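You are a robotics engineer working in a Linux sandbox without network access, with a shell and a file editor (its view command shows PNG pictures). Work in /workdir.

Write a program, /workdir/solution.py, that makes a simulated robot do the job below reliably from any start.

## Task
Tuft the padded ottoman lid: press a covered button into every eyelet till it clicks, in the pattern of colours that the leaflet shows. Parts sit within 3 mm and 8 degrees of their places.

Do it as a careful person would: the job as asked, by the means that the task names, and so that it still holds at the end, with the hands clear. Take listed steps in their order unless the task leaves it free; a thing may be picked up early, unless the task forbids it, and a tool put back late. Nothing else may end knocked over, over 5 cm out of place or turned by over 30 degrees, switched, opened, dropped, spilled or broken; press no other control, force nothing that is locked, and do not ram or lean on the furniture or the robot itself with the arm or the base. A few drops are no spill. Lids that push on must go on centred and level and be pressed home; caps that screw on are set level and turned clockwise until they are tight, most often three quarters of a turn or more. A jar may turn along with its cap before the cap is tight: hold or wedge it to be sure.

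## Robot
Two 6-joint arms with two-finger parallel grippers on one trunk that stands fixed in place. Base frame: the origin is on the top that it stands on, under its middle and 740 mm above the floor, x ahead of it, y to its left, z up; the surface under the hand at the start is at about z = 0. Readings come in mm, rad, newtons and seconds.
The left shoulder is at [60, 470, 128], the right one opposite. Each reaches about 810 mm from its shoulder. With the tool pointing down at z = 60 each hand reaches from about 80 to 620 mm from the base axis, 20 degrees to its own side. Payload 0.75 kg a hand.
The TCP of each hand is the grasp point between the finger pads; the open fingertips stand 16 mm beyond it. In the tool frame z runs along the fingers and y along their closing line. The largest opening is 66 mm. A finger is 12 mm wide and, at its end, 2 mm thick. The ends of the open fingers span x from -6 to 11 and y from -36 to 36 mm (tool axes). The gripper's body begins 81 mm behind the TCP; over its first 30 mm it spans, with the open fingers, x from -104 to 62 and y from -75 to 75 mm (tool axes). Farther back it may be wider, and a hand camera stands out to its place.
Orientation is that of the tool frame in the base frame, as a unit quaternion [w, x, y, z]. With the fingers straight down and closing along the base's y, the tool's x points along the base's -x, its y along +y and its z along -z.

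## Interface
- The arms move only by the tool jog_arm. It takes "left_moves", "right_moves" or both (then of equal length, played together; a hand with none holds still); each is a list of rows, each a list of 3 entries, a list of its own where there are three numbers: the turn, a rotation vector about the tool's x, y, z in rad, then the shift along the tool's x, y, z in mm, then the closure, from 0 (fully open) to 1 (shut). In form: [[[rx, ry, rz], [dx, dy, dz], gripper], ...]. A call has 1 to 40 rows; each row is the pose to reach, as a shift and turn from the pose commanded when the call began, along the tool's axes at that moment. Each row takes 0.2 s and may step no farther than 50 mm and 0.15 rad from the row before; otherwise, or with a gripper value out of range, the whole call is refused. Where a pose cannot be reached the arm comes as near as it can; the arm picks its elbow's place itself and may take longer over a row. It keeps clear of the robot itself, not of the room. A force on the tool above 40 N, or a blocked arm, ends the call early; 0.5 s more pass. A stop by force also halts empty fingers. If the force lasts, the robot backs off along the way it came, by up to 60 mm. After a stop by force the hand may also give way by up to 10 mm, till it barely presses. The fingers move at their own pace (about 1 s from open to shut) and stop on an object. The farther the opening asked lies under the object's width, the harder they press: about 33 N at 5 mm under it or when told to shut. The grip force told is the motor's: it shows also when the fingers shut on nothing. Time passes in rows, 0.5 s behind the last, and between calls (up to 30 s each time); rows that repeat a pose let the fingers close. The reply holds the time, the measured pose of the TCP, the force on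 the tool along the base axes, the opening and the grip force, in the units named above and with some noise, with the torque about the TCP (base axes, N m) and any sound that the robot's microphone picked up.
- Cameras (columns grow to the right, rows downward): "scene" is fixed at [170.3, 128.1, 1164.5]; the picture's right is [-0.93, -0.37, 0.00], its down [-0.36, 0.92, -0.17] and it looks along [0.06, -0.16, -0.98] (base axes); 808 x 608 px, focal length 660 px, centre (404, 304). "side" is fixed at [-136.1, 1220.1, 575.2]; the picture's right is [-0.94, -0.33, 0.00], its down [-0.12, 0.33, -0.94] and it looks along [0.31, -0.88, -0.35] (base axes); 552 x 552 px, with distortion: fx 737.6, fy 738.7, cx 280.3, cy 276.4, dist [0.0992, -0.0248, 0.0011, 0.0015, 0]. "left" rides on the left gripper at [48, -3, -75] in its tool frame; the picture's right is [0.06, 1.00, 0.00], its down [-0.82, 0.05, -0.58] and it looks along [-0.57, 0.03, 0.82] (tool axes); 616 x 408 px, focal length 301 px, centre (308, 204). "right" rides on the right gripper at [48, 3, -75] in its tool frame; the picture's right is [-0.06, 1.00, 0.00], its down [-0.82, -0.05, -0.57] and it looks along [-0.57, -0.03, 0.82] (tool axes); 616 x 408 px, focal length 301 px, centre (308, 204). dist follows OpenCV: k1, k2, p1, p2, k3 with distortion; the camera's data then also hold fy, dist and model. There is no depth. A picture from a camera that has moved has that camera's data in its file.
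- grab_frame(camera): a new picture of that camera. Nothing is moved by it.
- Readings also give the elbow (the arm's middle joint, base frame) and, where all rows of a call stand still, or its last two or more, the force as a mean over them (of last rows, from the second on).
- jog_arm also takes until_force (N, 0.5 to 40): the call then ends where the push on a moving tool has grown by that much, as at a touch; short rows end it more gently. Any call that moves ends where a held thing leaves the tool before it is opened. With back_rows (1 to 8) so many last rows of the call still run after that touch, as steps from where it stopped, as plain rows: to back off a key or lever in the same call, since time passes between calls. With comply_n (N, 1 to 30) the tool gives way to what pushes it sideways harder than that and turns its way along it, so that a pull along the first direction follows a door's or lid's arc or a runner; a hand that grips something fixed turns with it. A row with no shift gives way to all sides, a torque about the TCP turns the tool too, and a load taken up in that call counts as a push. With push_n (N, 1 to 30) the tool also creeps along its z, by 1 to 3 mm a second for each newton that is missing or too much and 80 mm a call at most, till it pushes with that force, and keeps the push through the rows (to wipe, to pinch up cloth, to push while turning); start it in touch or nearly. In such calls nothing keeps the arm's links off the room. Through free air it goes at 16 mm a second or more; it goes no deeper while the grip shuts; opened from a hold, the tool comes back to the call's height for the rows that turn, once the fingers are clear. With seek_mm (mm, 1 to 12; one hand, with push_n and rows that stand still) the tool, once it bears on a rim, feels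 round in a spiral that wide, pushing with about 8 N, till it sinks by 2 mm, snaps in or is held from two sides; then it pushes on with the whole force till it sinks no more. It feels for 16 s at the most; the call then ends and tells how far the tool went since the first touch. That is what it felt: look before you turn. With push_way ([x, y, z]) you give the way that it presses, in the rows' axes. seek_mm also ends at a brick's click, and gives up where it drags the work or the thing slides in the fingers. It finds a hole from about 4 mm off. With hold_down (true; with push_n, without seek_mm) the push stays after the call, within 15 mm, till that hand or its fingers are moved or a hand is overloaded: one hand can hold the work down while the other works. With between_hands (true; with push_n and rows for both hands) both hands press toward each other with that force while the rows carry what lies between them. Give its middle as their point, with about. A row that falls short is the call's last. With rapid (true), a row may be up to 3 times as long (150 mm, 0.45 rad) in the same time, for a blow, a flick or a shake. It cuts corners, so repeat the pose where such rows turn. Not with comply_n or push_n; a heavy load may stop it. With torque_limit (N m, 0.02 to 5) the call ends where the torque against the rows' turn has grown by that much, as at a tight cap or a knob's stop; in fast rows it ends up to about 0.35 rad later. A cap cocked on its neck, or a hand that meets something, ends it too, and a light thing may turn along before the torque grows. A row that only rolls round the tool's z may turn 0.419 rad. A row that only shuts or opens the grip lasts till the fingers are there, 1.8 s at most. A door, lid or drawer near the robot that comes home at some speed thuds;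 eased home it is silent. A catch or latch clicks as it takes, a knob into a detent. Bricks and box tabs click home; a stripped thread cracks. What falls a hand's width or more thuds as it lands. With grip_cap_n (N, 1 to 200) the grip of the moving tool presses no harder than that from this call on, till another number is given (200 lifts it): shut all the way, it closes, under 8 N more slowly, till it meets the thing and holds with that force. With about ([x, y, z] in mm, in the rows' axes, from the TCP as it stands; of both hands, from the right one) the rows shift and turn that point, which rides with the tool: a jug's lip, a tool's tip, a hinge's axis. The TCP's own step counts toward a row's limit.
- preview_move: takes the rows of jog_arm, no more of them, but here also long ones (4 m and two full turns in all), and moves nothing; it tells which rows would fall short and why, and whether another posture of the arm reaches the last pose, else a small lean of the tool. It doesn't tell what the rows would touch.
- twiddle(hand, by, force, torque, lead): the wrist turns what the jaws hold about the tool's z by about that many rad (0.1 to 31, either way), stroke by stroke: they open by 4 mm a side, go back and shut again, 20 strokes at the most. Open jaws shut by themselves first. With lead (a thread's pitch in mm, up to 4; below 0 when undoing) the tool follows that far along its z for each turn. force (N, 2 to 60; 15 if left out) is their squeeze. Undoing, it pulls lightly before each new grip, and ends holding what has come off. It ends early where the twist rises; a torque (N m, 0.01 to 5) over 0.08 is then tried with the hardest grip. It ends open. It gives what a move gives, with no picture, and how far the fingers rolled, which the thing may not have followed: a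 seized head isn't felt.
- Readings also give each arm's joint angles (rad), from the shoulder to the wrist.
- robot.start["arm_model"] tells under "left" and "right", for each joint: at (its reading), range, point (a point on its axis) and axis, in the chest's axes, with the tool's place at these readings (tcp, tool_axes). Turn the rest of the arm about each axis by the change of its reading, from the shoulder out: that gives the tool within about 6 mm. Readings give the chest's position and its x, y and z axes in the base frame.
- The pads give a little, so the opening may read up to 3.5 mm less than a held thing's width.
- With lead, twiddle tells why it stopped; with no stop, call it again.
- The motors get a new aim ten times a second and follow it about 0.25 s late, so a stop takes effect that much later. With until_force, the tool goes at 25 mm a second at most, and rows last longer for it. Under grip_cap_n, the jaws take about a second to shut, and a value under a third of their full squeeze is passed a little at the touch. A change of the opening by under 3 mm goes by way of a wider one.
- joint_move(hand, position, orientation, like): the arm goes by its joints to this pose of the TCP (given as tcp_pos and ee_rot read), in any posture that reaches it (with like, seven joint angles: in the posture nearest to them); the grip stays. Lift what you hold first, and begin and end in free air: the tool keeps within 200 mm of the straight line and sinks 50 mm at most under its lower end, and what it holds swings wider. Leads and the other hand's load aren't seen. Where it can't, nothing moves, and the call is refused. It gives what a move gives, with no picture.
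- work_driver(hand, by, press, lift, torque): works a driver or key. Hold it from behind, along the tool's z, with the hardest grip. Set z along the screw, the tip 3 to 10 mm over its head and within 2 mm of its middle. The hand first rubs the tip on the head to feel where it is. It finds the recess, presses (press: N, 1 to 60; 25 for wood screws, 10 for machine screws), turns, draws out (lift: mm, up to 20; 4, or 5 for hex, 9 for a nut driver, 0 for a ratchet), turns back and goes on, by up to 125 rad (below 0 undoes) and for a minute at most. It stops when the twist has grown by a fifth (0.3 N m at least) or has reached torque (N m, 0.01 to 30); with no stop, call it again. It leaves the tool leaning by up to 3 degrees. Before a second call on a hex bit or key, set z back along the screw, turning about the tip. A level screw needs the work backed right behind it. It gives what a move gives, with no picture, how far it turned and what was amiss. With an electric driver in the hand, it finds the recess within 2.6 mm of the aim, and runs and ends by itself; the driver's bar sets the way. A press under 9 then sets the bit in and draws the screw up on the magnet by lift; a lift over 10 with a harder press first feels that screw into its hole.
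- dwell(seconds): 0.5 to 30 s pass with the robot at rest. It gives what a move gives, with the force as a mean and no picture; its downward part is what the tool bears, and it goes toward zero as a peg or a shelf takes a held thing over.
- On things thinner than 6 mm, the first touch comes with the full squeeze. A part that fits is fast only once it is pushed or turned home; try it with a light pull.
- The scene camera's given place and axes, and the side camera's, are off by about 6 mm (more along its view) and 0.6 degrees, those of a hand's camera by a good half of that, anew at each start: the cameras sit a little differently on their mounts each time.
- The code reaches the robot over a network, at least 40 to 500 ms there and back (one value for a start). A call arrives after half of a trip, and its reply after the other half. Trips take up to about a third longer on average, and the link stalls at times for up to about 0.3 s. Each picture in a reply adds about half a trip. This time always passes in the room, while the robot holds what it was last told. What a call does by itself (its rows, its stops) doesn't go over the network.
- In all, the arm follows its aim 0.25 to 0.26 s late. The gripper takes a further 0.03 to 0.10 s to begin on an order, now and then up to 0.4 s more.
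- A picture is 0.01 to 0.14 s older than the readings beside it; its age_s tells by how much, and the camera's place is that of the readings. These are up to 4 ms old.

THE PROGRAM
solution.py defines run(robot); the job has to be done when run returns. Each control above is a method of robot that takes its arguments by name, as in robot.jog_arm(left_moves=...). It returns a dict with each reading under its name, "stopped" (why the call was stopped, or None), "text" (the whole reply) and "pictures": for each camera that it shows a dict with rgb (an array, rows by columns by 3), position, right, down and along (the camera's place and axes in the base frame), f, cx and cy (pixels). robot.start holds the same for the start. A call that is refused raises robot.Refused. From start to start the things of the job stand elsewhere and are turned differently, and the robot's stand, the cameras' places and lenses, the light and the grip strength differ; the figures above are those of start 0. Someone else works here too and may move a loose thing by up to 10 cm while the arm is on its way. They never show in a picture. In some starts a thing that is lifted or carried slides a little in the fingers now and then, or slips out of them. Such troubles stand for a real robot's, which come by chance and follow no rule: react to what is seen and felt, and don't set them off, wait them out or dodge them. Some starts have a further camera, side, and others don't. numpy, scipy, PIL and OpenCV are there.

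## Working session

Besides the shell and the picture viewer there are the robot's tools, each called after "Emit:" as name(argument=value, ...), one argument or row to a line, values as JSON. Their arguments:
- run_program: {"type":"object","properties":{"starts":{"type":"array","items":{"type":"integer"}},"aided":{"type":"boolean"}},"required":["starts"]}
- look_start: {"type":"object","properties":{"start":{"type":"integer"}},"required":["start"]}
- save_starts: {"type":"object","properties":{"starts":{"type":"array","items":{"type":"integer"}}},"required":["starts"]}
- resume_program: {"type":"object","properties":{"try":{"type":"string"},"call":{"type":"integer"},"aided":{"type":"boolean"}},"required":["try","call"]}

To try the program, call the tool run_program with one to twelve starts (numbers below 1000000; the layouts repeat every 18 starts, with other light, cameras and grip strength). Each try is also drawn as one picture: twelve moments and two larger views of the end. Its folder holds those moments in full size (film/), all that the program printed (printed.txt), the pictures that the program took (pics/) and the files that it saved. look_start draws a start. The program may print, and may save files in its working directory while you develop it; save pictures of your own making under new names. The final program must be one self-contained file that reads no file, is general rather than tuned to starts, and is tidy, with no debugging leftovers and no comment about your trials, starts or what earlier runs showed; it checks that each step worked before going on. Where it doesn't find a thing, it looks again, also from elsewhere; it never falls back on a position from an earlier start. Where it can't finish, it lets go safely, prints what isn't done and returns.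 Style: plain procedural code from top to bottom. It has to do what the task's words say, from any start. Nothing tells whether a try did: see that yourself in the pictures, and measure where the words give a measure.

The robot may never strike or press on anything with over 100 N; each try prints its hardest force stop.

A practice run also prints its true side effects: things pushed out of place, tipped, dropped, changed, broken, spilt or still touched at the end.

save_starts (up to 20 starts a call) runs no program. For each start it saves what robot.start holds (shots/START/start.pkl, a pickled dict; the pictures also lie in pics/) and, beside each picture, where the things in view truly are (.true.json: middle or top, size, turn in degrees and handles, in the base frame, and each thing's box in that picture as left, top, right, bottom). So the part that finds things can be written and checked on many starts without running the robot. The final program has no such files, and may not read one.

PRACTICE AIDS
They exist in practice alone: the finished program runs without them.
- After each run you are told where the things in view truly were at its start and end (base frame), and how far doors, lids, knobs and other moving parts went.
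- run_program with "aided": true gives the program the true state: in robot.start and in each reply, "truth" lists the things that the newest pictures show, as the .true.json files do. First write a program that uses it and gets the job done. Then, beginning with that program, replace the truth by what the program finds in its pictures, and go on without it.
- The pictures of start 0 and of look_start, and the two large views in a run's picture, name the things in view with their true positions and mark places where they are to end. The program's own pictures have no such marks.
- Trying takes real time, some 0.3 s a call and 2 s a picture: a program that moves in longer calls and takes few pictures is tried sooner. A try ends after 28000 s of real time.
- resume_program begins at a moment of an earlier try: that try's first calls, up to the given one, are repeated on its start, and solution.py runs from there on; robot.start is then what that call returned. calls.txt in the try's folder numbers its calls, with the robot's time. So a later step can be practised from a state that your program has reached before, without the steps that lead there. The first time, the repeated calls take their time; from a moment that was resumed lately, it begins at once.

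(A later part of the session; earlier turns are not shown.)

Emit:
run_program(
  starts=[2020,3009,3014,3022,3026,3029,3030,3050,3073,3075,3047,3015],
  aided=true,
)

```text
start 2020: the program ran to its end; ended at 892 s after 426 calls; force stops 0; side effects: none; picture: runs/026_start2020/film.png
truly, at the start (base frame, mm): padded ottoman lid middle [359.0, -6.0, 25.0], turned -92.0 degrees; covered button middle [209.0, 417.0, 15.0], turned 140.0 degrees; covered button middle [123.0, -142.0, 15.0], turned 4.0 degrees; covered button middle [359.0, 395.0, 15.0], turned 123.0 degrees; covered button middle [465.0, 400.0, 15.0], turned -123.0 degrees; covered button middle [347.0, -431.0, 15.0], turned 124.0 degrees; covered button middle [272.0, 402.0, 15.0], turned 27.0 degrees; covered button middle [117.0, 270.0, 15.0], turned -145.0 degrees; covered button middle [191.0, -170.0, 15.0], turned 135.0 degrees; covered button middle [136.0, -218.0, 15.0], turned -126.0 degrees; covered button middle [125.0, 85.0, 15.0], turned 22.0 degrees; covered button middle [292.0, -445.0, 15.0], turned -49.0 degrees; covered button middle [185.0, 27.0, 15.0], turned -170.0 degrees; covered button middle [530.0, 259.0, 15.0], turned 98.0 degrees; button block middle [345.0, 305.0, 11.0], turned -90.0 degrees; thumb nut middle [330.0, 480.0, 8.0], turned 90.0 degrees
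truly, at the end (base frame, mm): padded ottoman lid middle [359.0, -6.0, 25.0], turned -92.0 degrees; covered button middle [364.0, 154.0, 39.0], turned -167.0 degrees; covered button middle [415.0, -128.0, 39.0], turned -50.0 degrees; covered button middle [359.0, -6.0, 39.0], turned -52.0 degrees; covered button middle [302.0, 116.0, 39.0], turned 173.0 degrees; covered button middle [353.0, -166.0, 39.0], turned -151.0 degrees; covered button middle [361.0, 74.0, 39.0], turned -21.0 degrees; covered button middle [295.0, -124.0, 39.0], turned -173.0 degrees; covered button middle [417.0, -48.0, 39.0], turned 149.0 degrees; covered button middle [297.0, -44.0, 39.0], turned -157.0 degrees; covered button middle [300.0, 36.0, 39.0], turned 4.0 degrees; covered button middle [420.0, 32.0, 39.0], turned -23.0 degrees; covered button middle [356.0, -86.0, 39.0], turned 160.0 degrees; covered button middle [422.0, 112.0, 39.0], turned 70.0 degrees; painted drawer middle [290.0, 700.0, 85.0], turned -90.0 degrees; corner block middle [160.0, -700.0, 18.0], turned -180.0 degrees
Done: every button has clicked into its eyelet.
t 891 real 1561 turns 16 fails ['  77  176 pick False left [ 1.  0. 12.] ']

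start 3009: the program ran to its end; ended at 890 s after 383 calls; force stops 0; side effects: none; picture: runs/026_start3009/film.png
truly, at the start (base frame, mm): padded ottoman lid middle [386.0, 23.0, 25.0], turned -90.0 degrees; covered button middle [171.0, 6.0, 15.0], turned 92.0 degrees; covered button middle [226.0, -173.0, 15.0], turned 86.0 degrees; covered button middle [239.0, 13.0, 15.0], turned 0.0 degrees; covered button middle [609.0, 276.0, 15.0], turned -38.0 degrees; covered button middle [110.0, -334.0, 15.0], turned 15.0 degrees; covered button middle [529.0, 319.0, 15.0], turned 16.0 degrees; covered button middle [214.0, 190.0, 15.0], turned -52.0 degrees; covered button middle [261.0, -234.0, 21.0], turned -140.0 degrees; covered button middle [124.0, -279.0, 10.0], turned 66.0 degrees; covered button middle [524.0, 279.0, 10.0], turned -143.0 degrees; covered button middle [308.0, -411.0, 15.0], turned 95.0 degrees; covered button middle [467.0, -329.0, 15.0], turned -96.0 degrees; covered button middle [136.0, 293.0, 15.0], turned 131.0 degrees; button block middle [320.0, -283.0, 11.0], turned -86.0 degrees; button block middle [335.0, 309.0, 11.0], turned -88.0 degrees
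truly, at the end (base frame, mm): padded ottoman lid middle [386.0, 23.0, 25.0], turned -90.0 degrees; covered button middle [384.0, -137.0, 39.0], turned 62.0 degrees; covered button middle [445.0, -97.0, 39.0], turned 87.0 degrees; covered button middle [387.0, 183.0, 39.0], turned 14.0 degrees; covered button middle [385.0, -57.0, 39.0], turned -71.0 degrees; covered button middle [386.0, 23.0, 39.0], turned -118.0 degrees; covered button middle [447.0, 143.0, 39.0], turned -13.0 degrees; covered button middle [327.0, 144.0, 39.0], turned -52.0 degrees; covered button middle [445.0, -17.0, 39.0], turned -38.0 degrees; covered button middle [325.0, -16.0, 39.0], turned 86.0 degrees; covered button middle [446.0, 63.0, 39.0], turned -37.0 degrees; covered button middle [326.0, 64.0, 39.0], turned 100.0 degrees; covered button middle [325.0, -96.0, 39.0], turned -51.0 degrees; covered button middle [386.0, 103.0, 39.0], turned 100.0 degrees; painted drawer middle [290.0, 700.0, 85.0], turned -90.0 degrees; corner block middle [160.0, -700.0, 18.0], turned -180.0 degrees
Done: every button has clicked into its eyelet.
t 890 real 1504 turns 14 fails [' 183  442 find_mouth None', ' 356  830 pick False left [ 1.  0. 12.] ']

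start 3014: the program ran to its end; ended at 843 s after 403 calls; force stops 0; side effects: none; picture: runs/026_start3014/film.png
truly, at the start (base frame, mm): padded ottoman lid middle [349.0, 12.0, 25.0], turned -91.0 degrees; covered button middle [299.0, 427.0, 15.0], turned 171.0 degrees; covered button middle [200.0, -397.0, 15.0], turned 128.0 degrees; covered button middle [243.0, 413.0, 15.0], turned -172.0 degrees; covered button middle [116.0, 259.0, 15.0], turned -175.0 degrees; covered button middle [364.0, -403.0, 15.0], turned 132.0 degrees; covered button middle [496.0, 378.0, 15.0], turned -80.0 degrees; covered button middle [512.0, 296.0, 15.0], turned 93.0 degrees; covered button middle [485.0, -236.0, 15.0], turned -81.0 degrees; covered button middle [419.0, 421.0, 15.0], turned 143.0 degrees; covered button middle [271.0, -426.0, 13.0], turned 2.0 degrees; covered button middle [530.0, -356.0, 15.0], turned -86.0 degrees; covered button middle [144.0, 198.0, 15.0], turned -10.0 degrees; button block middle [345.0, 305.0, 11.0], turned -90.0 degrees; button block middle [345.0, -305.0, 11.0], turned -90.0 degrees; leaflet middle [624.0, 14.0, 133.0], turned -91.0 degrees
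truly, at the end (base frame, mm): padded ottoman lid middle [349.0, 12.0, 25.0], turned -91.0 degrees; covered button middle [349.0, 12.0, 39.0], turned 101.0 degrees; covered button middle [287.0, -107.0, 39.0], turned -127.0 degrees; covered button middle [353.0, 172.0, 39.0], turned 128.0 degrees; covered button middle [348.0, -68.0, 39.0], turned -144.0 degrees; covered button middle [346.0, -148.0, 39.0], turned -170.0 degrees; covered button middle [412.0, 131.0, 39.0], turned -128.0 degrees; covered button middle [351.0, 92.0, 39.0], turned 63.0 degrees; covered button middle [409.0, -29.0, 39.0], turned -28.0 degrees; covered button middle [289.0, -27.0, 39.0], turned -54.0 degrees; covered button middle [290.0, 53.0, 39.0], turned 130.0 degrees; covered button middle [410.0, 51.0, 39.0], turned -38.0 degrees; covered button middle [407.0, -109.0, 39.0], turned -49.0 degrees; covered button middle [292.0, 133.0, 39.0], turned -24.0 degrees; painted drawer middle [290.0, 700.0, 85.0], turned -90.0 degrees; corner block middle [160.0, -700.0, 18.0], turned -180.0 degrees
Done: every button has clicked into its eyelet.
t 843 real 1527 turns 14 fails [' 229  495 find_mouth None']

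start 3022: the program ran to its end; ended at 961 s after 448 calls; force stops 0; side effects: none; picture: runs/026_start3022/film.png
truly, at the start (base frame, mm): padded ottoman lid middle [345.0, 0.0, 25.0], turned -90.0 degrees; covered button middle [532.0, 275.0, 15.0], turned 174.0 degrees; covered button middle [461.0, -389.0, 15.0], turned 175.0 degrees; covered button middle [543.0, 433.0, 15.0], turned -36.0 degrees; covered button middle [147.0, 322.0, 15.0], turned -74.0 degrees; covered button middle [130.0, -182.0, 15.0], turned 28.0 degrees; covered button middle [192.0, 249.0, 15.0], turned -138.0 degrees; covered button middle [395.0, 430.0, 13.0], turned -149.0 degrees; covered button middle [247.0, -396.0, 15.0], turned -10.0 degrees; covered button middle [542.0, -293.0, 15.0], turned 21.0 degrees; covered button middle [491.0, 348.0, 15.0], turned 72.0 degrees; covered button middle [80.0, -295.0, 15.0], turned 154.0 degrees; covered button middle [131.0, -121.0, 15.0], turned 24.0 degrees; covered button middle [306.0, 229.0, 13.0], turned 12.0 degrees; leaflet middle [589.0, -21.0, 133.0], turned -87.0 degrees; button block middle [345.0, 305.0, 11.0], turned -90.0 degrees
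truly, at the end (base frame, mm): padded ottoman lid middle [345.0, 1.0, 25.0], turned -90.0 degrees; covered button middle [345.0, 1.0, 39.0], turned 144.0 degrees; covered button middle [405.0, -119.0, 39.0], turned -157.0 degrees; covered button middle [345.0, 161.0, 39.0], turned -83.0 degrees; covered button middle [285.0, 121.0, 39.0], turned -136.0 degrees; covered button middle [345.0, -159.0, 39.0], turned 20.0 degrees; covered button middle [345.0, 81.0, 39.0], turned -151.0 degrees; covered button middle [345.0, -79.0, 39.0], turned 126.0 degrees; covered button middle [285.0, -39.0, 39.0], turned 6.0 degrees; covered button middle [405.0, 41.0, 39.0], turned 51.0 degrees; covered button middle [285.0, 41.0, 39.0], turned 11.0 degrees; covered button middle [405.0, -39.0, 39.0], turned 49.0 degrees; covered button middle [285.0, -119.0, 39.0], turned 45.0 degrees; covered button middle [405.0, 121.0, 39.0], turned -77.0 degrees; painted drawer middle [290.0, 700.0, 85.0], turned -90.0 degrees; corner block middle [160.0, -700.0, 18.0], turned -180.0 degrees
Done: every button has clicked into its eyelet.
t 961 real 1653 turns 17 fails [' 383  802 inspect False left white [414.']

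start 3026: the program ran to its end; ended at 896 s after 401 calls; force stops 0; side effects: none; picture: runs/026_start3026/film.png
truly, at the start (base frame, mm): padded ottoman lid middle [345.0, 0.0, 25.0], turned -90.0 degrees; covered button middle [132.0, 246.0, 15.0], turned -7.0 degrees; covered button middle [170.0, -397.0, 15.0], turned 102.0 degrees; covered button middle [438.0, 425.0, 15.0], turned -25.0 degrees; covered button middle [498.0, 182.0, 10.0], turned -56.0 degrees; covered button middle [503.0, -369.0, 15.0], turned -30.0 degrees; covered button middle [97.0, 312.0, 15.0], turned -165.0 degrees; covered button middle [147.0, 112.0, 15.0], turned -10.0 degrees; covered button middle [489.0, -37.0, 15.0], turned -169.0 degrees; covered button middle [183.0, -168.0, 15.0], turned -26.0 degrees; covered button middle [149.0, 196.0, 15.0], turned 19.0 degrees; covered button middle [396.0, -415.0, 15.0], turned -137.0 degrees; covered button middle [140.0, -243.0, 15.0], turned -39.0 degrees; covered button middle [194.0, 340.0, 15.0], turned 39.0 degrees; button block middle [387.0, 304.0, 11.0], turned -87.0 degrees; button block middle [345.0, -305.0, 11.0], turned -90.0 degrees
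truly, at the end (base frame, mm): padded ottoman lid middle [345.0, 0.0, 25.0], turned -90.0 degrees; covered button middle [345.0, 160.0, 39.0], turned 10.0 degrees; covered button middle [285.0, 120.0, 39.0], turned -38.0 degrees; covered button middle [345.0, 0.0, 39.0], turned -94.0 degrees; covered button middle [345.0, -80.0, 39.0], turned 180.0 degrees; covered button middle [345.0, -160.0, 39.0], turned -4.0 degrees; covered button middle [285.0, -120.0, 39.0], turned 75.0 degrees; covered button middle [345.0, 80.0, 39.0], turned -26.0 degrees; covered button middle [405.0, 40.0, 39.0], turned -118.0 degrees; covered button middle [405.0, -40.0, 39.0], turned 3.0 degrees; covered button middle [285.0, 40.0, 39.0], turned 17.0 degrees; covered button middle [285.0, -40.0, 39.0], turned -101.0 degrees; covered button middle [405.0, -120.0, 39.0], turned -38.0 degrees; covered button middle [405.0, 120.0, 39.0], turned -8.0 degrees; painted drawer middle [290.0, 700.0, 85.0], turned -90.0 degrees; corner block middle [160.0, -700.0, 18.0], turned 180.0 degrees
Done: every button has clicked into its eyelet.
t 895 real 1537 turns 14 fails []

start 3029: the program ran to its end; ended at 1021 s after 435 calls; force stops 0; side effects: none; picture: runs/026_start3029/film.png
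truly, at the start (base frame, mm): padded ottoman lid middle [345.0, 0.0, 25.0], turned -90.0 degrees; covered button middle [191.0, 368.0, 15.0], turned -106.0 degrees; covered button middle [393.0, -416.0, 15.0], turned 11.0 degrees; covered button middle [373.0, 398.0, 15.0], turned 159.0 degrees; covered button middle [561.0, 277.0, 15.0], turned -39.0 degrees; covered button middle [283.0, -405.0, 15.0], turned 145.0 degrees; covered button middle [399.0, 242.0, 15.0], turned -85.0 degrees; covered button middle [510.0, 301.0, 15.0], turned 21.0 degrees; covered button middle [100.0, -173.0, 15.0], turned 82.0 degrees; covered button middle [182.0, -277.0, 15.0], turned 30.0 degrees; covered button middle [166.0, 250.0, 15.0], turned -174.0 degrees; covered button middle [202.0, -407.0, 15.0], turned 122.0 degrees; covered button middle [111.0, -80.0, 15.0], turned 67.0 degrees; covered button middle [303.0, 420.0, 15.0], turned 28.0 degrees; button block middle [345.0, 305.0, 11.0], turned -90.0 degrees; button block middle [345.0, -305.0, 11.0], turned -90.0 degrees
truly, at the end (base frame, mm): padded ottoman lid middle [345.0, 0.0, 25.0], turned -90.0 degrees; covered button middle [345.0, 0.0, 39.0], turned -156.0 degrees; covered button middle [285.0, -120.0, 39.0], turned 44.0 degrees; covered button middle [345.0, 160.0, 39.0], turned 148.0 degrees; covered button middle [405.0, 120.0, 39.0], turned -60.0 degrees; covered button middle [345.0, -160.0, 39.0], turned 158.0 degrees; covered button middle [345.0, -80.0, 39.0], turned 154.0 degrees; covered button middle [345.0, 80.0, 39.0], turned -20.0 degrees; covered button middle [405.0, -40.0, 39.0], turned 111.0 degrees; covered button middle [285.0, -40.0, 39.0], turned 50.0 degrees; covered button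 middle [285.0, 40.0, 39.0], turned 172.0 degrees; covered button middle [405.0, 40.0, 39.0], turned -90.0 degrees; covered button middle [405.0, -120.0, 39.0], turned 39.0 degrees; covered button middle [285.0, 120.0, 39.0], turned -31.0 degrees; painted drawer middle [290.0, 700.0, 85.0], turned -90.0 degrees; corner block middle [160.0, -700.0, 18.0], turned -180.0 degrees
Done: every button has clicked into its eyelet.
t 1021 real 1710 turns 16 fails [' 348  819 hover None', ' 420  989 find_mouth None']

start 3030: the program ran to its end; ended at 881 s after 394 calls; force stops 0; side effects: none; picture: runs/026_start3030/film.png
truly, at the start (base frame, mm): padded ottoman lid middle [372.0, -4.0, 25.0], turned -87.0 degrees; covered button middle [157.0, 316.0, 15.0], turned -8.0 degrees; covered button middle [136.0, -199.0, 15.0], turned -102.0 degrees; covered button middle [192.0, 206.0, 15.0], turned 18.0 degrees; covered button middle [355.0, 374.0, 13.0], turned -180.0 degrees; covered button middle [183.0, 2.0, 15.0], turned -151.0 degrees; covered button middle [484.0, 259.0, 15.0], turned 94.0 degrees; covered button middle [568.0, 294.0, 15.0], turned -164.0 degrees; covered button middle [483.0, -345.0, 15.0], turned 100.0 degrees; covered button middle [161.0, -309.0, 15.0], turned -12.0 degrees; covered button middle [192.0, 103.0, 15.0], turned -84.0 degrees; covered button middle [496.0, -262.0, 15.0], turned -100.0 degrees; covered button middle [295.0, -475.0, 15.0], turned -127.0 degrees; covered button middle [193.0, 390.0, 15.0], turned 52.0 degrees; button block middle [345.0, -305.0, 11.0], turned -90.0 degrees; button block middle [328.0, 297.0, 11.0], turned -88.0 degrees
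truly, at the end (base frame, mm): padded ottoman lid middle [372.0, -4.0, 25.0], turned -87.0 degrees; covered button middle [372.0, -4.0, 39.0], turned -79.0 degrees; covered button middle [437.0, -121.0, 39.0], turned -118.0 degrees; covered button middle [364.0, 156.0, 39.0], turned 21.0 degrees; covered button middle [375.0, -84.0, 39.0], turned 59.0 degrees; covered button middle [379.0, -164.0, 39.0], turned 167.0 degrees; covered button middle [368.0, 76.0, 39.0], turned 68.0 degrees; covered button middle [426.0, 119.0, 39.0], turned 169.0 degrees; covered button middle [314.0, -47.0, 39.0], turned 149.0 degrees; covered button middle [429.0, 39.0, 39.0], turned 64.0 degrees; covered button middle [310.0, 33.0, 39.0], turned -94.0 degrees; covered button middle [433.0, -41.0, 39.0], turned -72.0 degrees; covered button middle [318.0, -127.0, 39.0], turned -65.0 degrees; covered button middle [306.0, 113.0, 39.0], turned 104.0 degrees; painted drawer middle [290.0, 700.0, 85.0], turned -90.0 degrees; corner block middle [160.0, -700.0, 18.0], turned -180.0 degrees
Done: every button has clicked into its eyelet.
t 881 real 1533 turns 14 fails []

start 3050: the program ran to its end; ended at 835 s after 392 calls; force stops 0; side effects: none; picture: runs/026_start3050/film.png
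truly, at the start (base frame, mm): padded ottoman lid middle [349.0, 12.0, 25.0], turned -91.0 degrees; covered button middle [299.0, 426.0, 15.0], turned 171.0 degrees; covered button middle [200.0, -397.0, 15.0], turned 128.0 degrees; covered button middle [243.0, 412.0, 15.0], turned -172.0 degrees; covered button middle [116.0, 259.0, 15.0], turned -175.0 degrees; covered button middle [363.0, -403.0, 15.0], turned 132.0 degrees; covered button middle [496.0, 378.0, 15.0], turned -80.0 degrees; covered button middle [512.0, 296.0, 15.0], turned 93.0 degrees; covered button middle [146.0, -299.0, 15.0], turned -70.0 degrees; covered button middle [485.0, -237.0, 15.0], turned -82.0 degrees; covered button middle [419.0, 421.0, 15.0], turned 143.0 degrees; covered button middle [271.0, -426.0, 13.0], turned 2.0 degrees; covered button middle [530.0, -356.0, 15.0], turned -86.0 degrees; covered button middle [144.0, 198.0, 15.0], turned -10.0 degrees; button block middle [345.0, 305.0, 11.0], turned -90.0 degrees; button block middle [345.0, -305.0, 11.0], turned -90.0 degrees
truly, at the end (base frame, mm): padded ottoman lid middle [349.0, 11.0, 25.0], turned -91.0 degrees; covered button middle [349.0, 11.0, 39.0], turned 100.0 degrees; covered button middle [287.0, -107.0, 39.0], turned -115.0 degrees; covered button middle [352.0, 171.0, 39.0], turned 119.0 degrees; covered button middle [348.0, -69.0, 39.0], turned -133.0 degrees; covered button middle [346.0, -149.0, 39.0], turned 145.0 degrees; covered button middle [412.0, 130.0, 39.0], turned -125.0 degrees; covered button middle [351.0, 91.0, 39.0], turned 67.0 degrees; covered button middle [408.0, -30.0, 39.0], turned -27.0 degrees; covered button middle [288.0, -27.0, 39.0], turned -54.0 degrees; covered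 button middle [290.0, 53.0, 39.0], turned 102.0 degrees; covered button middle [410.0, 50.0, 39.0], turned -41.0 degrees; covered button middle [407.0, -110.0, 39.0], turned -36.0 degrees; covered button middle [292.0, 133.0, 39.0], turned -11.0 degrees; painted drawer middle [290.0, 700.0, 85.0], turned -90.0 degrees; corner block middle [160.0, -700.0, 18.0], turned 180.0 degrees
Done: every button has clicked into its eyelet.
t 835 real 1456 turns 14 fails []

start 3073: the program ran to its end; ended at 1075 s after 466 calls; force stops 0; side effects: none; picture: runs/026_start3073/film.png
truly, at the start (base frame, mm): padded ottoman lid middle [338.0, 47.0, 25.0], turned -90.0 degrees; covered button middle [137.0, 140.0, 15.0], turned 108.0 degrees; covered button middle [136.0, -323.0, 15.0], turned -158.0 degrees; covered button middle [101.0, 212.0, 15.0], turned -35.0 degrees; covered button middle [196.0, 402.0, 15.0], turned 180.0 degrees; covered button middle [454.0, -232.0, 15.0], turned 72.0 degrees; covered button middle [556.0, 377.0, 15.0], turned 32.0 degrees; covered button middle [533.0, 396.0, 15.0], turned -82.0 degrees; covered button middle [491.0, -143.0, 15.0], turned 171.0 degrees; covered button middle [432.0, -417.0, 15.0], turned 119.0 degrees; covered button middle [401.0, 450.0, 15.0], turned 115.0 degrees; covered button middle [136.0, -13.0, 15.0], turned -104.0 degrees; covered button middle [517.0, -238.0, 15.0], turned -74.0 degrees; covered button middle [524.0, 316.0, 13.0], turned 130.0 degrees; button block middle [296.0, -244.0, 11.0], turned -94.0 degrees; button block middle [346.0, 329.0, 11.0], turned -87.0 degrees
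truly, at the end (base frame, mm): padded ottoman lid middle [338.0, 47.0, 25.0], turned -90.0 degrees; covered button middle [338.0, -113.0, 39.0], turned 84.0 degrees; covered button middle [278.0, -73.0, 39.0], turned 119.0 degrees; covered button middle [338.0, 207.0, 39.0], turned -10.0 degrees; covered button middle [278.0, 167.0, 39.0], turned 74.0 degrees; covered button middle [338.0, 47.0, 39.0], turned -16.0 degrees; covered button middle [338.0, 127.0, 39.0], turned -168.0 degrees; covered button middle [398.0, 167.0, 39.0], turned -108.0 degrees; covered button middle [278.0, 87.0, 39.0], turned -124.0 degrees; covered button middle [398.0, 7.0, 39.0], turned 141.0 degrees; covered button middle [398.0, 87.0, 39.0], turned 38.0 degrees; covered button middle [278.0, 7.0, 39.0], turned -118.0 degrees; covered button middle [398.0, -73.0, 39.0], turned -46.0 degrees; covered button middle [338.0, -33.0, 39.0], turned 165.0 degrees; painted drawer middle [290.0, 750.0, 85.0], turned -90.0 degrees; corner block middle [160.0, -735.0, 18.0], turned 0.0 degrees
Done: every button has clicked into its eyelet.
t 1074 real 1865 turns 18 fails []

start 3075: the program ran to its end; ended at 1069 s after 423 calls; force stops 0; side effects: none; picture: runs/026_start3075/film.png
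truly, at the start (base frame, mm): padded ottoman lid middle [353.0, -12.0, 25.0], turned -92.0 degrees; covered button middle [128.0, 189.0, 15.0], turned 153.0 degrees; covered button middle [302.0, -434.0, 15.0], turned 27.0 degrees; covered button middle [594.0, 287.0, 15.0], turned -73.0 degrees; covered button middle [490.0, 294.0, 15.0], turned -142.0 degrees; covered button middle [237.0, -358.0, 21.0], turned 50.0 degrees; covered button middle [497.0, 386.0, 15.0], turned -113.0 degrees; covered button middle [433.0, 408.0, 15.0], turned -106.0 degrees; covered button middle [112.0, -85.0, 15.0], turned -120.0 degrees; covered button middle [508.0, -322.0, 15.0], turned -134.0 degrees; covered button middle [117.0, 310.0, 15.0], turned 23.0 degrees; covered button middle [167.0, -264.0, 15.0], turned -136.0 degrees; covered button middle [405.0, -421.0, 15.0], turned 56.0 degrees; covered button middle [272.0, 393.0, 15.0], turned -150.0 degrees; button block middle [345.0, -305.0, 11.0], turned -90.0 degrees; button block middle [345.0, 305.0, 11.0], turned -90.0 degrees
truly, at the end (base frame, mm): padded ottoman lid middle [353.0, -12.0, 25.0], turned -92.0 degrees; covered button middle [359.0, 148.0, 39.0], turned -153.0 degrees; covered button middle [409.0, -134.0, 39.0], turned 90.0 degrees; covered button middle [353.0, -12.0, 39.0], turned -111.0 degrees; covered button middle [418.0, 106.0, 39.0], turned 177.0 degrees; covered button middle [347.0, -172.0, 39.0], turned 50.0 degrees; covered button middle [298.0, 110.0, 39.0], turned -170.0 degrees; covered button middle [356.0, 68.0, 39.0], turned -123.0 degrees; covered button middle [292.0, -50.0, 39.0], turned -89.0 degrees; covered button middle [415.0, 26.0, 39.0], turned -102.0 degrees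; covered button middle [412.0, -54.0, 39.0], turned -161.0 degrees; covered button middle [295.0, 30.0, 39.0], turned -114.0 degrees; covered button middle [289.0, -130.0, 39.0], turned 110.0 degrees; covered button middle [350.0, -92.0, 39.0], turned -155.0 degrees; painted drawer middle [290.0, 700.0, 85.0], turned -90.0 degrees; corner block middle [160.0, -700.0, 18.0], turned -180.0 degrees
Done: every button has clicked into its eyelet.
t 1068 real 1805 turns 16 fails [' 182  460 pick False left [ 1.  0. 12.] ']

start 3047: the program ran to its end; ended at 1161 s after 494 calls; force stops 0; side effects: none; picture: runs/026_start3047/film.png
truly, at the start (base frame, mm): padded ottoman lid middle [345.0, 0.0, 25.0], turned -90.0 degrees; covered button middle [191.0, 368.0, 15.0], turned -106.0 degrees; covered button middle [393.0, -416.0, 15.0], turned 11.0 degrees; covered button middle [373.0, 398.0, 15.0], turned 159.0 degrees; covered button middle [561.0, 277.0, 15.0], turned -39.0 degrees; covered button middle [283.0, -405.0, 15.0], turned 145.0 degrees; covered button middle [399.0, 242.0, 15.0], turned -85.0 degrees; covered button middle [510.0, 301.0, 15.0], turned 21.0 degrees; covered button middle [99.0, -173.0, 15.0], turned 82.0 degrees; covered button middle [182.0, -277.0, 15.0], turned 30.0 degrees; covered button middle [166.0, 250.0, 15.0], turned -174.0 degrees; covered button middle [202.0, -408.0, 15.0], turned 122.0 degrees; covered button middle [110.0, -80.0, 15.0], turned 67.0 degrees; covered button middle [303.0, 420.0, 15.0], turned 28.0 degrees; button block middle [345.0, -305.0, 11.0], turned -90.0 degrees; button block middle [345.0, 305.0, 11.0], turned -90.0 degrees
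truly, at the end (base frame, mm): padded ottoman lid middle [345.0, 0.0, 25.0], turned -90.0 degrees; covered button middle [345.0, 0.0, 39.0], turned -152.0 degrees; covered button middle [405.0, -120.0, 39.0], turned 22.0 degrees; covered button middle [345.0, 160.0, 39.0], turned 113.0 degrees; covered button middle [405.0, 120.0, 39.0], turned -53.0 degrees; covered button middle [345.0, -160.0, 39.0], turned 157.0 degrees; covered button middle [285.0, 120.0, 39.0], turned -102.0 degrees; covered button middle [345.0, 80.0, 39.0], turned -16.0 degrees; covered button middle [405.0, -40.0, 39.0], turned 115.0 degrees; covered button middle [285.0, -40.0, 39.0], turned 16.0 degrees; covered button middle [405.0, 40.0, 39.0], turned -145.0 degrees; covered button middle [285.0, 40.0, 39.0], turned 59.0 degrees; covered button middle [345.0, -80.0, 39.0], turned 110.0 degrees; covered button middle [285.0, -120.0, 39.0], turned -104.0 degrees; painted drawer middle [290.0, 700.0, 85.0], turned -90.0 degrees; corner block middle [160.0, -700.0, 18.0], turned 180.0 degrees
Done: every button has clicked into its eyelet.
t 1160 real 1899 turns 20 fails [' 406  928 inspect False left white [434.', ' 419  967 inspect False left white [395.', ' 430 1001 inspect False right white [  8', ' 443 1036 inspect False left white [433.', ' 454 1069 inspect False left white [395.', ' 478 1128 find_mouth None']

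start 3015: the program ran to its end; ended at 1024 s after 476 calls; force stops 0; side effects: none; picture: runs/026_start3015/film.png
truly, at the start (base frame, mm): padded ottoman lid middle [278.0, -27.0, 25.0], turned 91.0 degrees; covered button middle [328.0, 222.0, 15.0], turned -112.0 degrees; covered button middle [96.0, -272.0, 15.0], turned 130.0 degrees; covered button middle [481.0, 392.0, 15.0], turned 37.0 degrees; covered button middle [495.0, 325.0, 15.0], turned -43.0 degrees; covered button middle [451.0, -52.0, 15.0], turned -114.0 degrees; covered button middle [187.0, 268.0, 15.0], turned 55.0 degrees; covered button middle [158.0, 377.0, 15.0], turned -24.0 degrees; covered button middle [243.0, -433.0, 15.0], turned -31.0 degrees; covered button middle [467.0, -171.0, 15.0], turned -38.0 degrees; covered button middle [443.0, 182.0, 15.0], turned -138.0 degrees; covered button middle [409.0, -390.0, 15.0], turned 100.0 degrees; covered button middle [317.0, -333.0, 21.0], turned -147.0 degrees; covered button middle [610.0, 164.0, 15.0], turned 117.0 degrees; button block middle [345.0, 305.0, 11.0], turned -90.0 degrees; button block middle [345.0, -305.0, 11.0], turned -90.0 degrees
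truly, at the end (base frame, mm): padded ottoman lid middle [278.0, -27.0, 25.0], turned 91.0 degrees; covered button middle [276.0, 133.0, 39.0], turned -123.0 degrees; covered button middle [220.0, -148.0, 39.0], turned 99.0 degrees; covered button middle [278.0, -27.0, 39.0], turned -25.0 degrees; covered button middle [337.0, 94.0, 39.0], turned -74.0 degrees; covered button middle [280.0, -187.0, 39.0], turned -130.0 degrees; covered button middle [217.0, 92.0, 39.0], turned 61.0 degrees; covered button middle [277.0, 53.0, 39.0], turned 49.0 degrees; covered button middle [219.0, -68.0, 39.0], turned -36.0 degrees; covered button middle [218.0, 12.0, 39.0], turned -8.0 degrees; covered button middle [338.0, 14.0, 39.0], turned -154.0 degrees; covered button middle [339.0, -66.0, 39.0], turned 129.0 degrees; covered button middle [340.0, -146.0, 39.0], turned -164.0 degrees; covered button middle [279.0, -107.0, 39.0], turned 77.0 degrees; painted drawer middle [290.0, 700.0, 85.0], turned -90.0 degrees; corner block middle [160.0, -700.0, 18.0], turned 180.0 degrees
Done: every button has clicked into its eyelet.
t 1024 real 1806 turns 16 fails ['  79  187 pick False left [ 1.  0. 12.] ', ' 133  340 find_mouth None']
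```

```bash
cd /workdir; cp -r dev bak/dev_h; python3 tmp/tr.py 026_start3047 | tail -9 | cut -c1-170; python3 tmp/tr.py 026_start3029 | tail -6| cut -c1-170;  python3 tmp/tr.py 026_start3073 | grep -v 'PRESS' | cut -c1-170; python3 tmp/tr.py 026_start3022 | tail -5| cut -c1-170; for r in runs/026_*; do python3 tmp/tr.py ${r#runs/} | grep -E '!F|!!|mF|tF' | cut -c1-170; done; OMP_NUM_THREADS=1 python3 tmp/v9.py 026_start3047 406 >/dev/null
```

```text
324 w [ 390 -424  22] Ir:t0 d1 m22 Pr23 m22 H9 d1 d5 PRESS
348 w [564 270 22] Il:t1 d0 m22 Pl23 m21 H12 d1 d8 PRESS
373 w [514 296 22] Il:t2 d0 m22 Pl23 m22 H7 d-1 d8 PRESS SEARCH [434.  -11.5  57. ]
399 w [434 -11.5 57 ] IF SEARCH [395.2 -27.2  57. ]
413 w [395.2 -27.2 57 ] IF
423 w [ 8 -88 22] IF SEARCH [433.8 -15.   57. ]
437 w [433.8 -15  57 ] IF SEARCH [395.3 -27.2  57. ]
449 w [395.3 -27.2 57 ] IF SEARCH [306. 420.  22.]
467 w [306 420 22] Il:t0 d0 m20 Pl23 m21 mouthF m21 H0 d0 d10 PRESS
291 w [510 300 22] Il:t0 d-2 m20 Pl23 m21 H7 d0 d7 PRESS
314 w [302 420 22] Il:t0 d2 m23 Pl23 m22 H3 d2 d7 PRESS
338 w [398 240 22] Il:t1 d0 m11 Pl15 HNone LAY m12 d3
358 w [ 390 -418  22] Ir:t0 d0 m22 Pr23 m22 H0 d1 d7 PRESS
382 w [108 -80 22] Ir:t2 d-1 m21 Pr23 m20 H9 d4 d1 d7 PRESS
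406 w [140 158 22] Ir:t59 d2 m30 Pl30 m30 mouthF m29 H5 d1 d8 PRESS
== 026_start3073
 calibrate True [338.6  52.2   0.7] read_pattern wbbwrwrwrwbbw
49 r [ 450 -222  22] Ir:t166 d0 PrS128X LAY d1
90 r [ 84 -140  22] Il:t100 d0 m68 Pr68X LAY m68 d4
334 w [514 318 22] Il:t99 d0 m71 Pl75X LAY m75 d5
406 w [544 382 22] Il:t165 d0 PlS128X LAY d2
423 w [ 92 128 22] Il:t98 d0 m58 Pl60X LAY m57 d4
352 w [ 130 -124  22] Il:t1 d1 m22 Pl23 m22 H0 d0 d7 PRESS
379 w [414.8 344  28 ] IF
386 w [304 220 22] Il:t96 d-2 PlS113X LAY d4
403 w [ 78 102 22] Il:t99 d0 m56 Pl60X LAY m58 d2
423 w [128 72 22] Il:t59 d0 m30 Pl30 m30 H12 d2 d7 PRESS
73 r [358 398 22] Il:t1 Pl23!F(46.0)
348 w [608 286 22] Il:t0 d4 Pl23!F(45.8)
74 r [482 388 22] Il:t0 Pl23!F(46.1)
176 b [112 310 22] Il:t0 Pl23!F(46.1)
```

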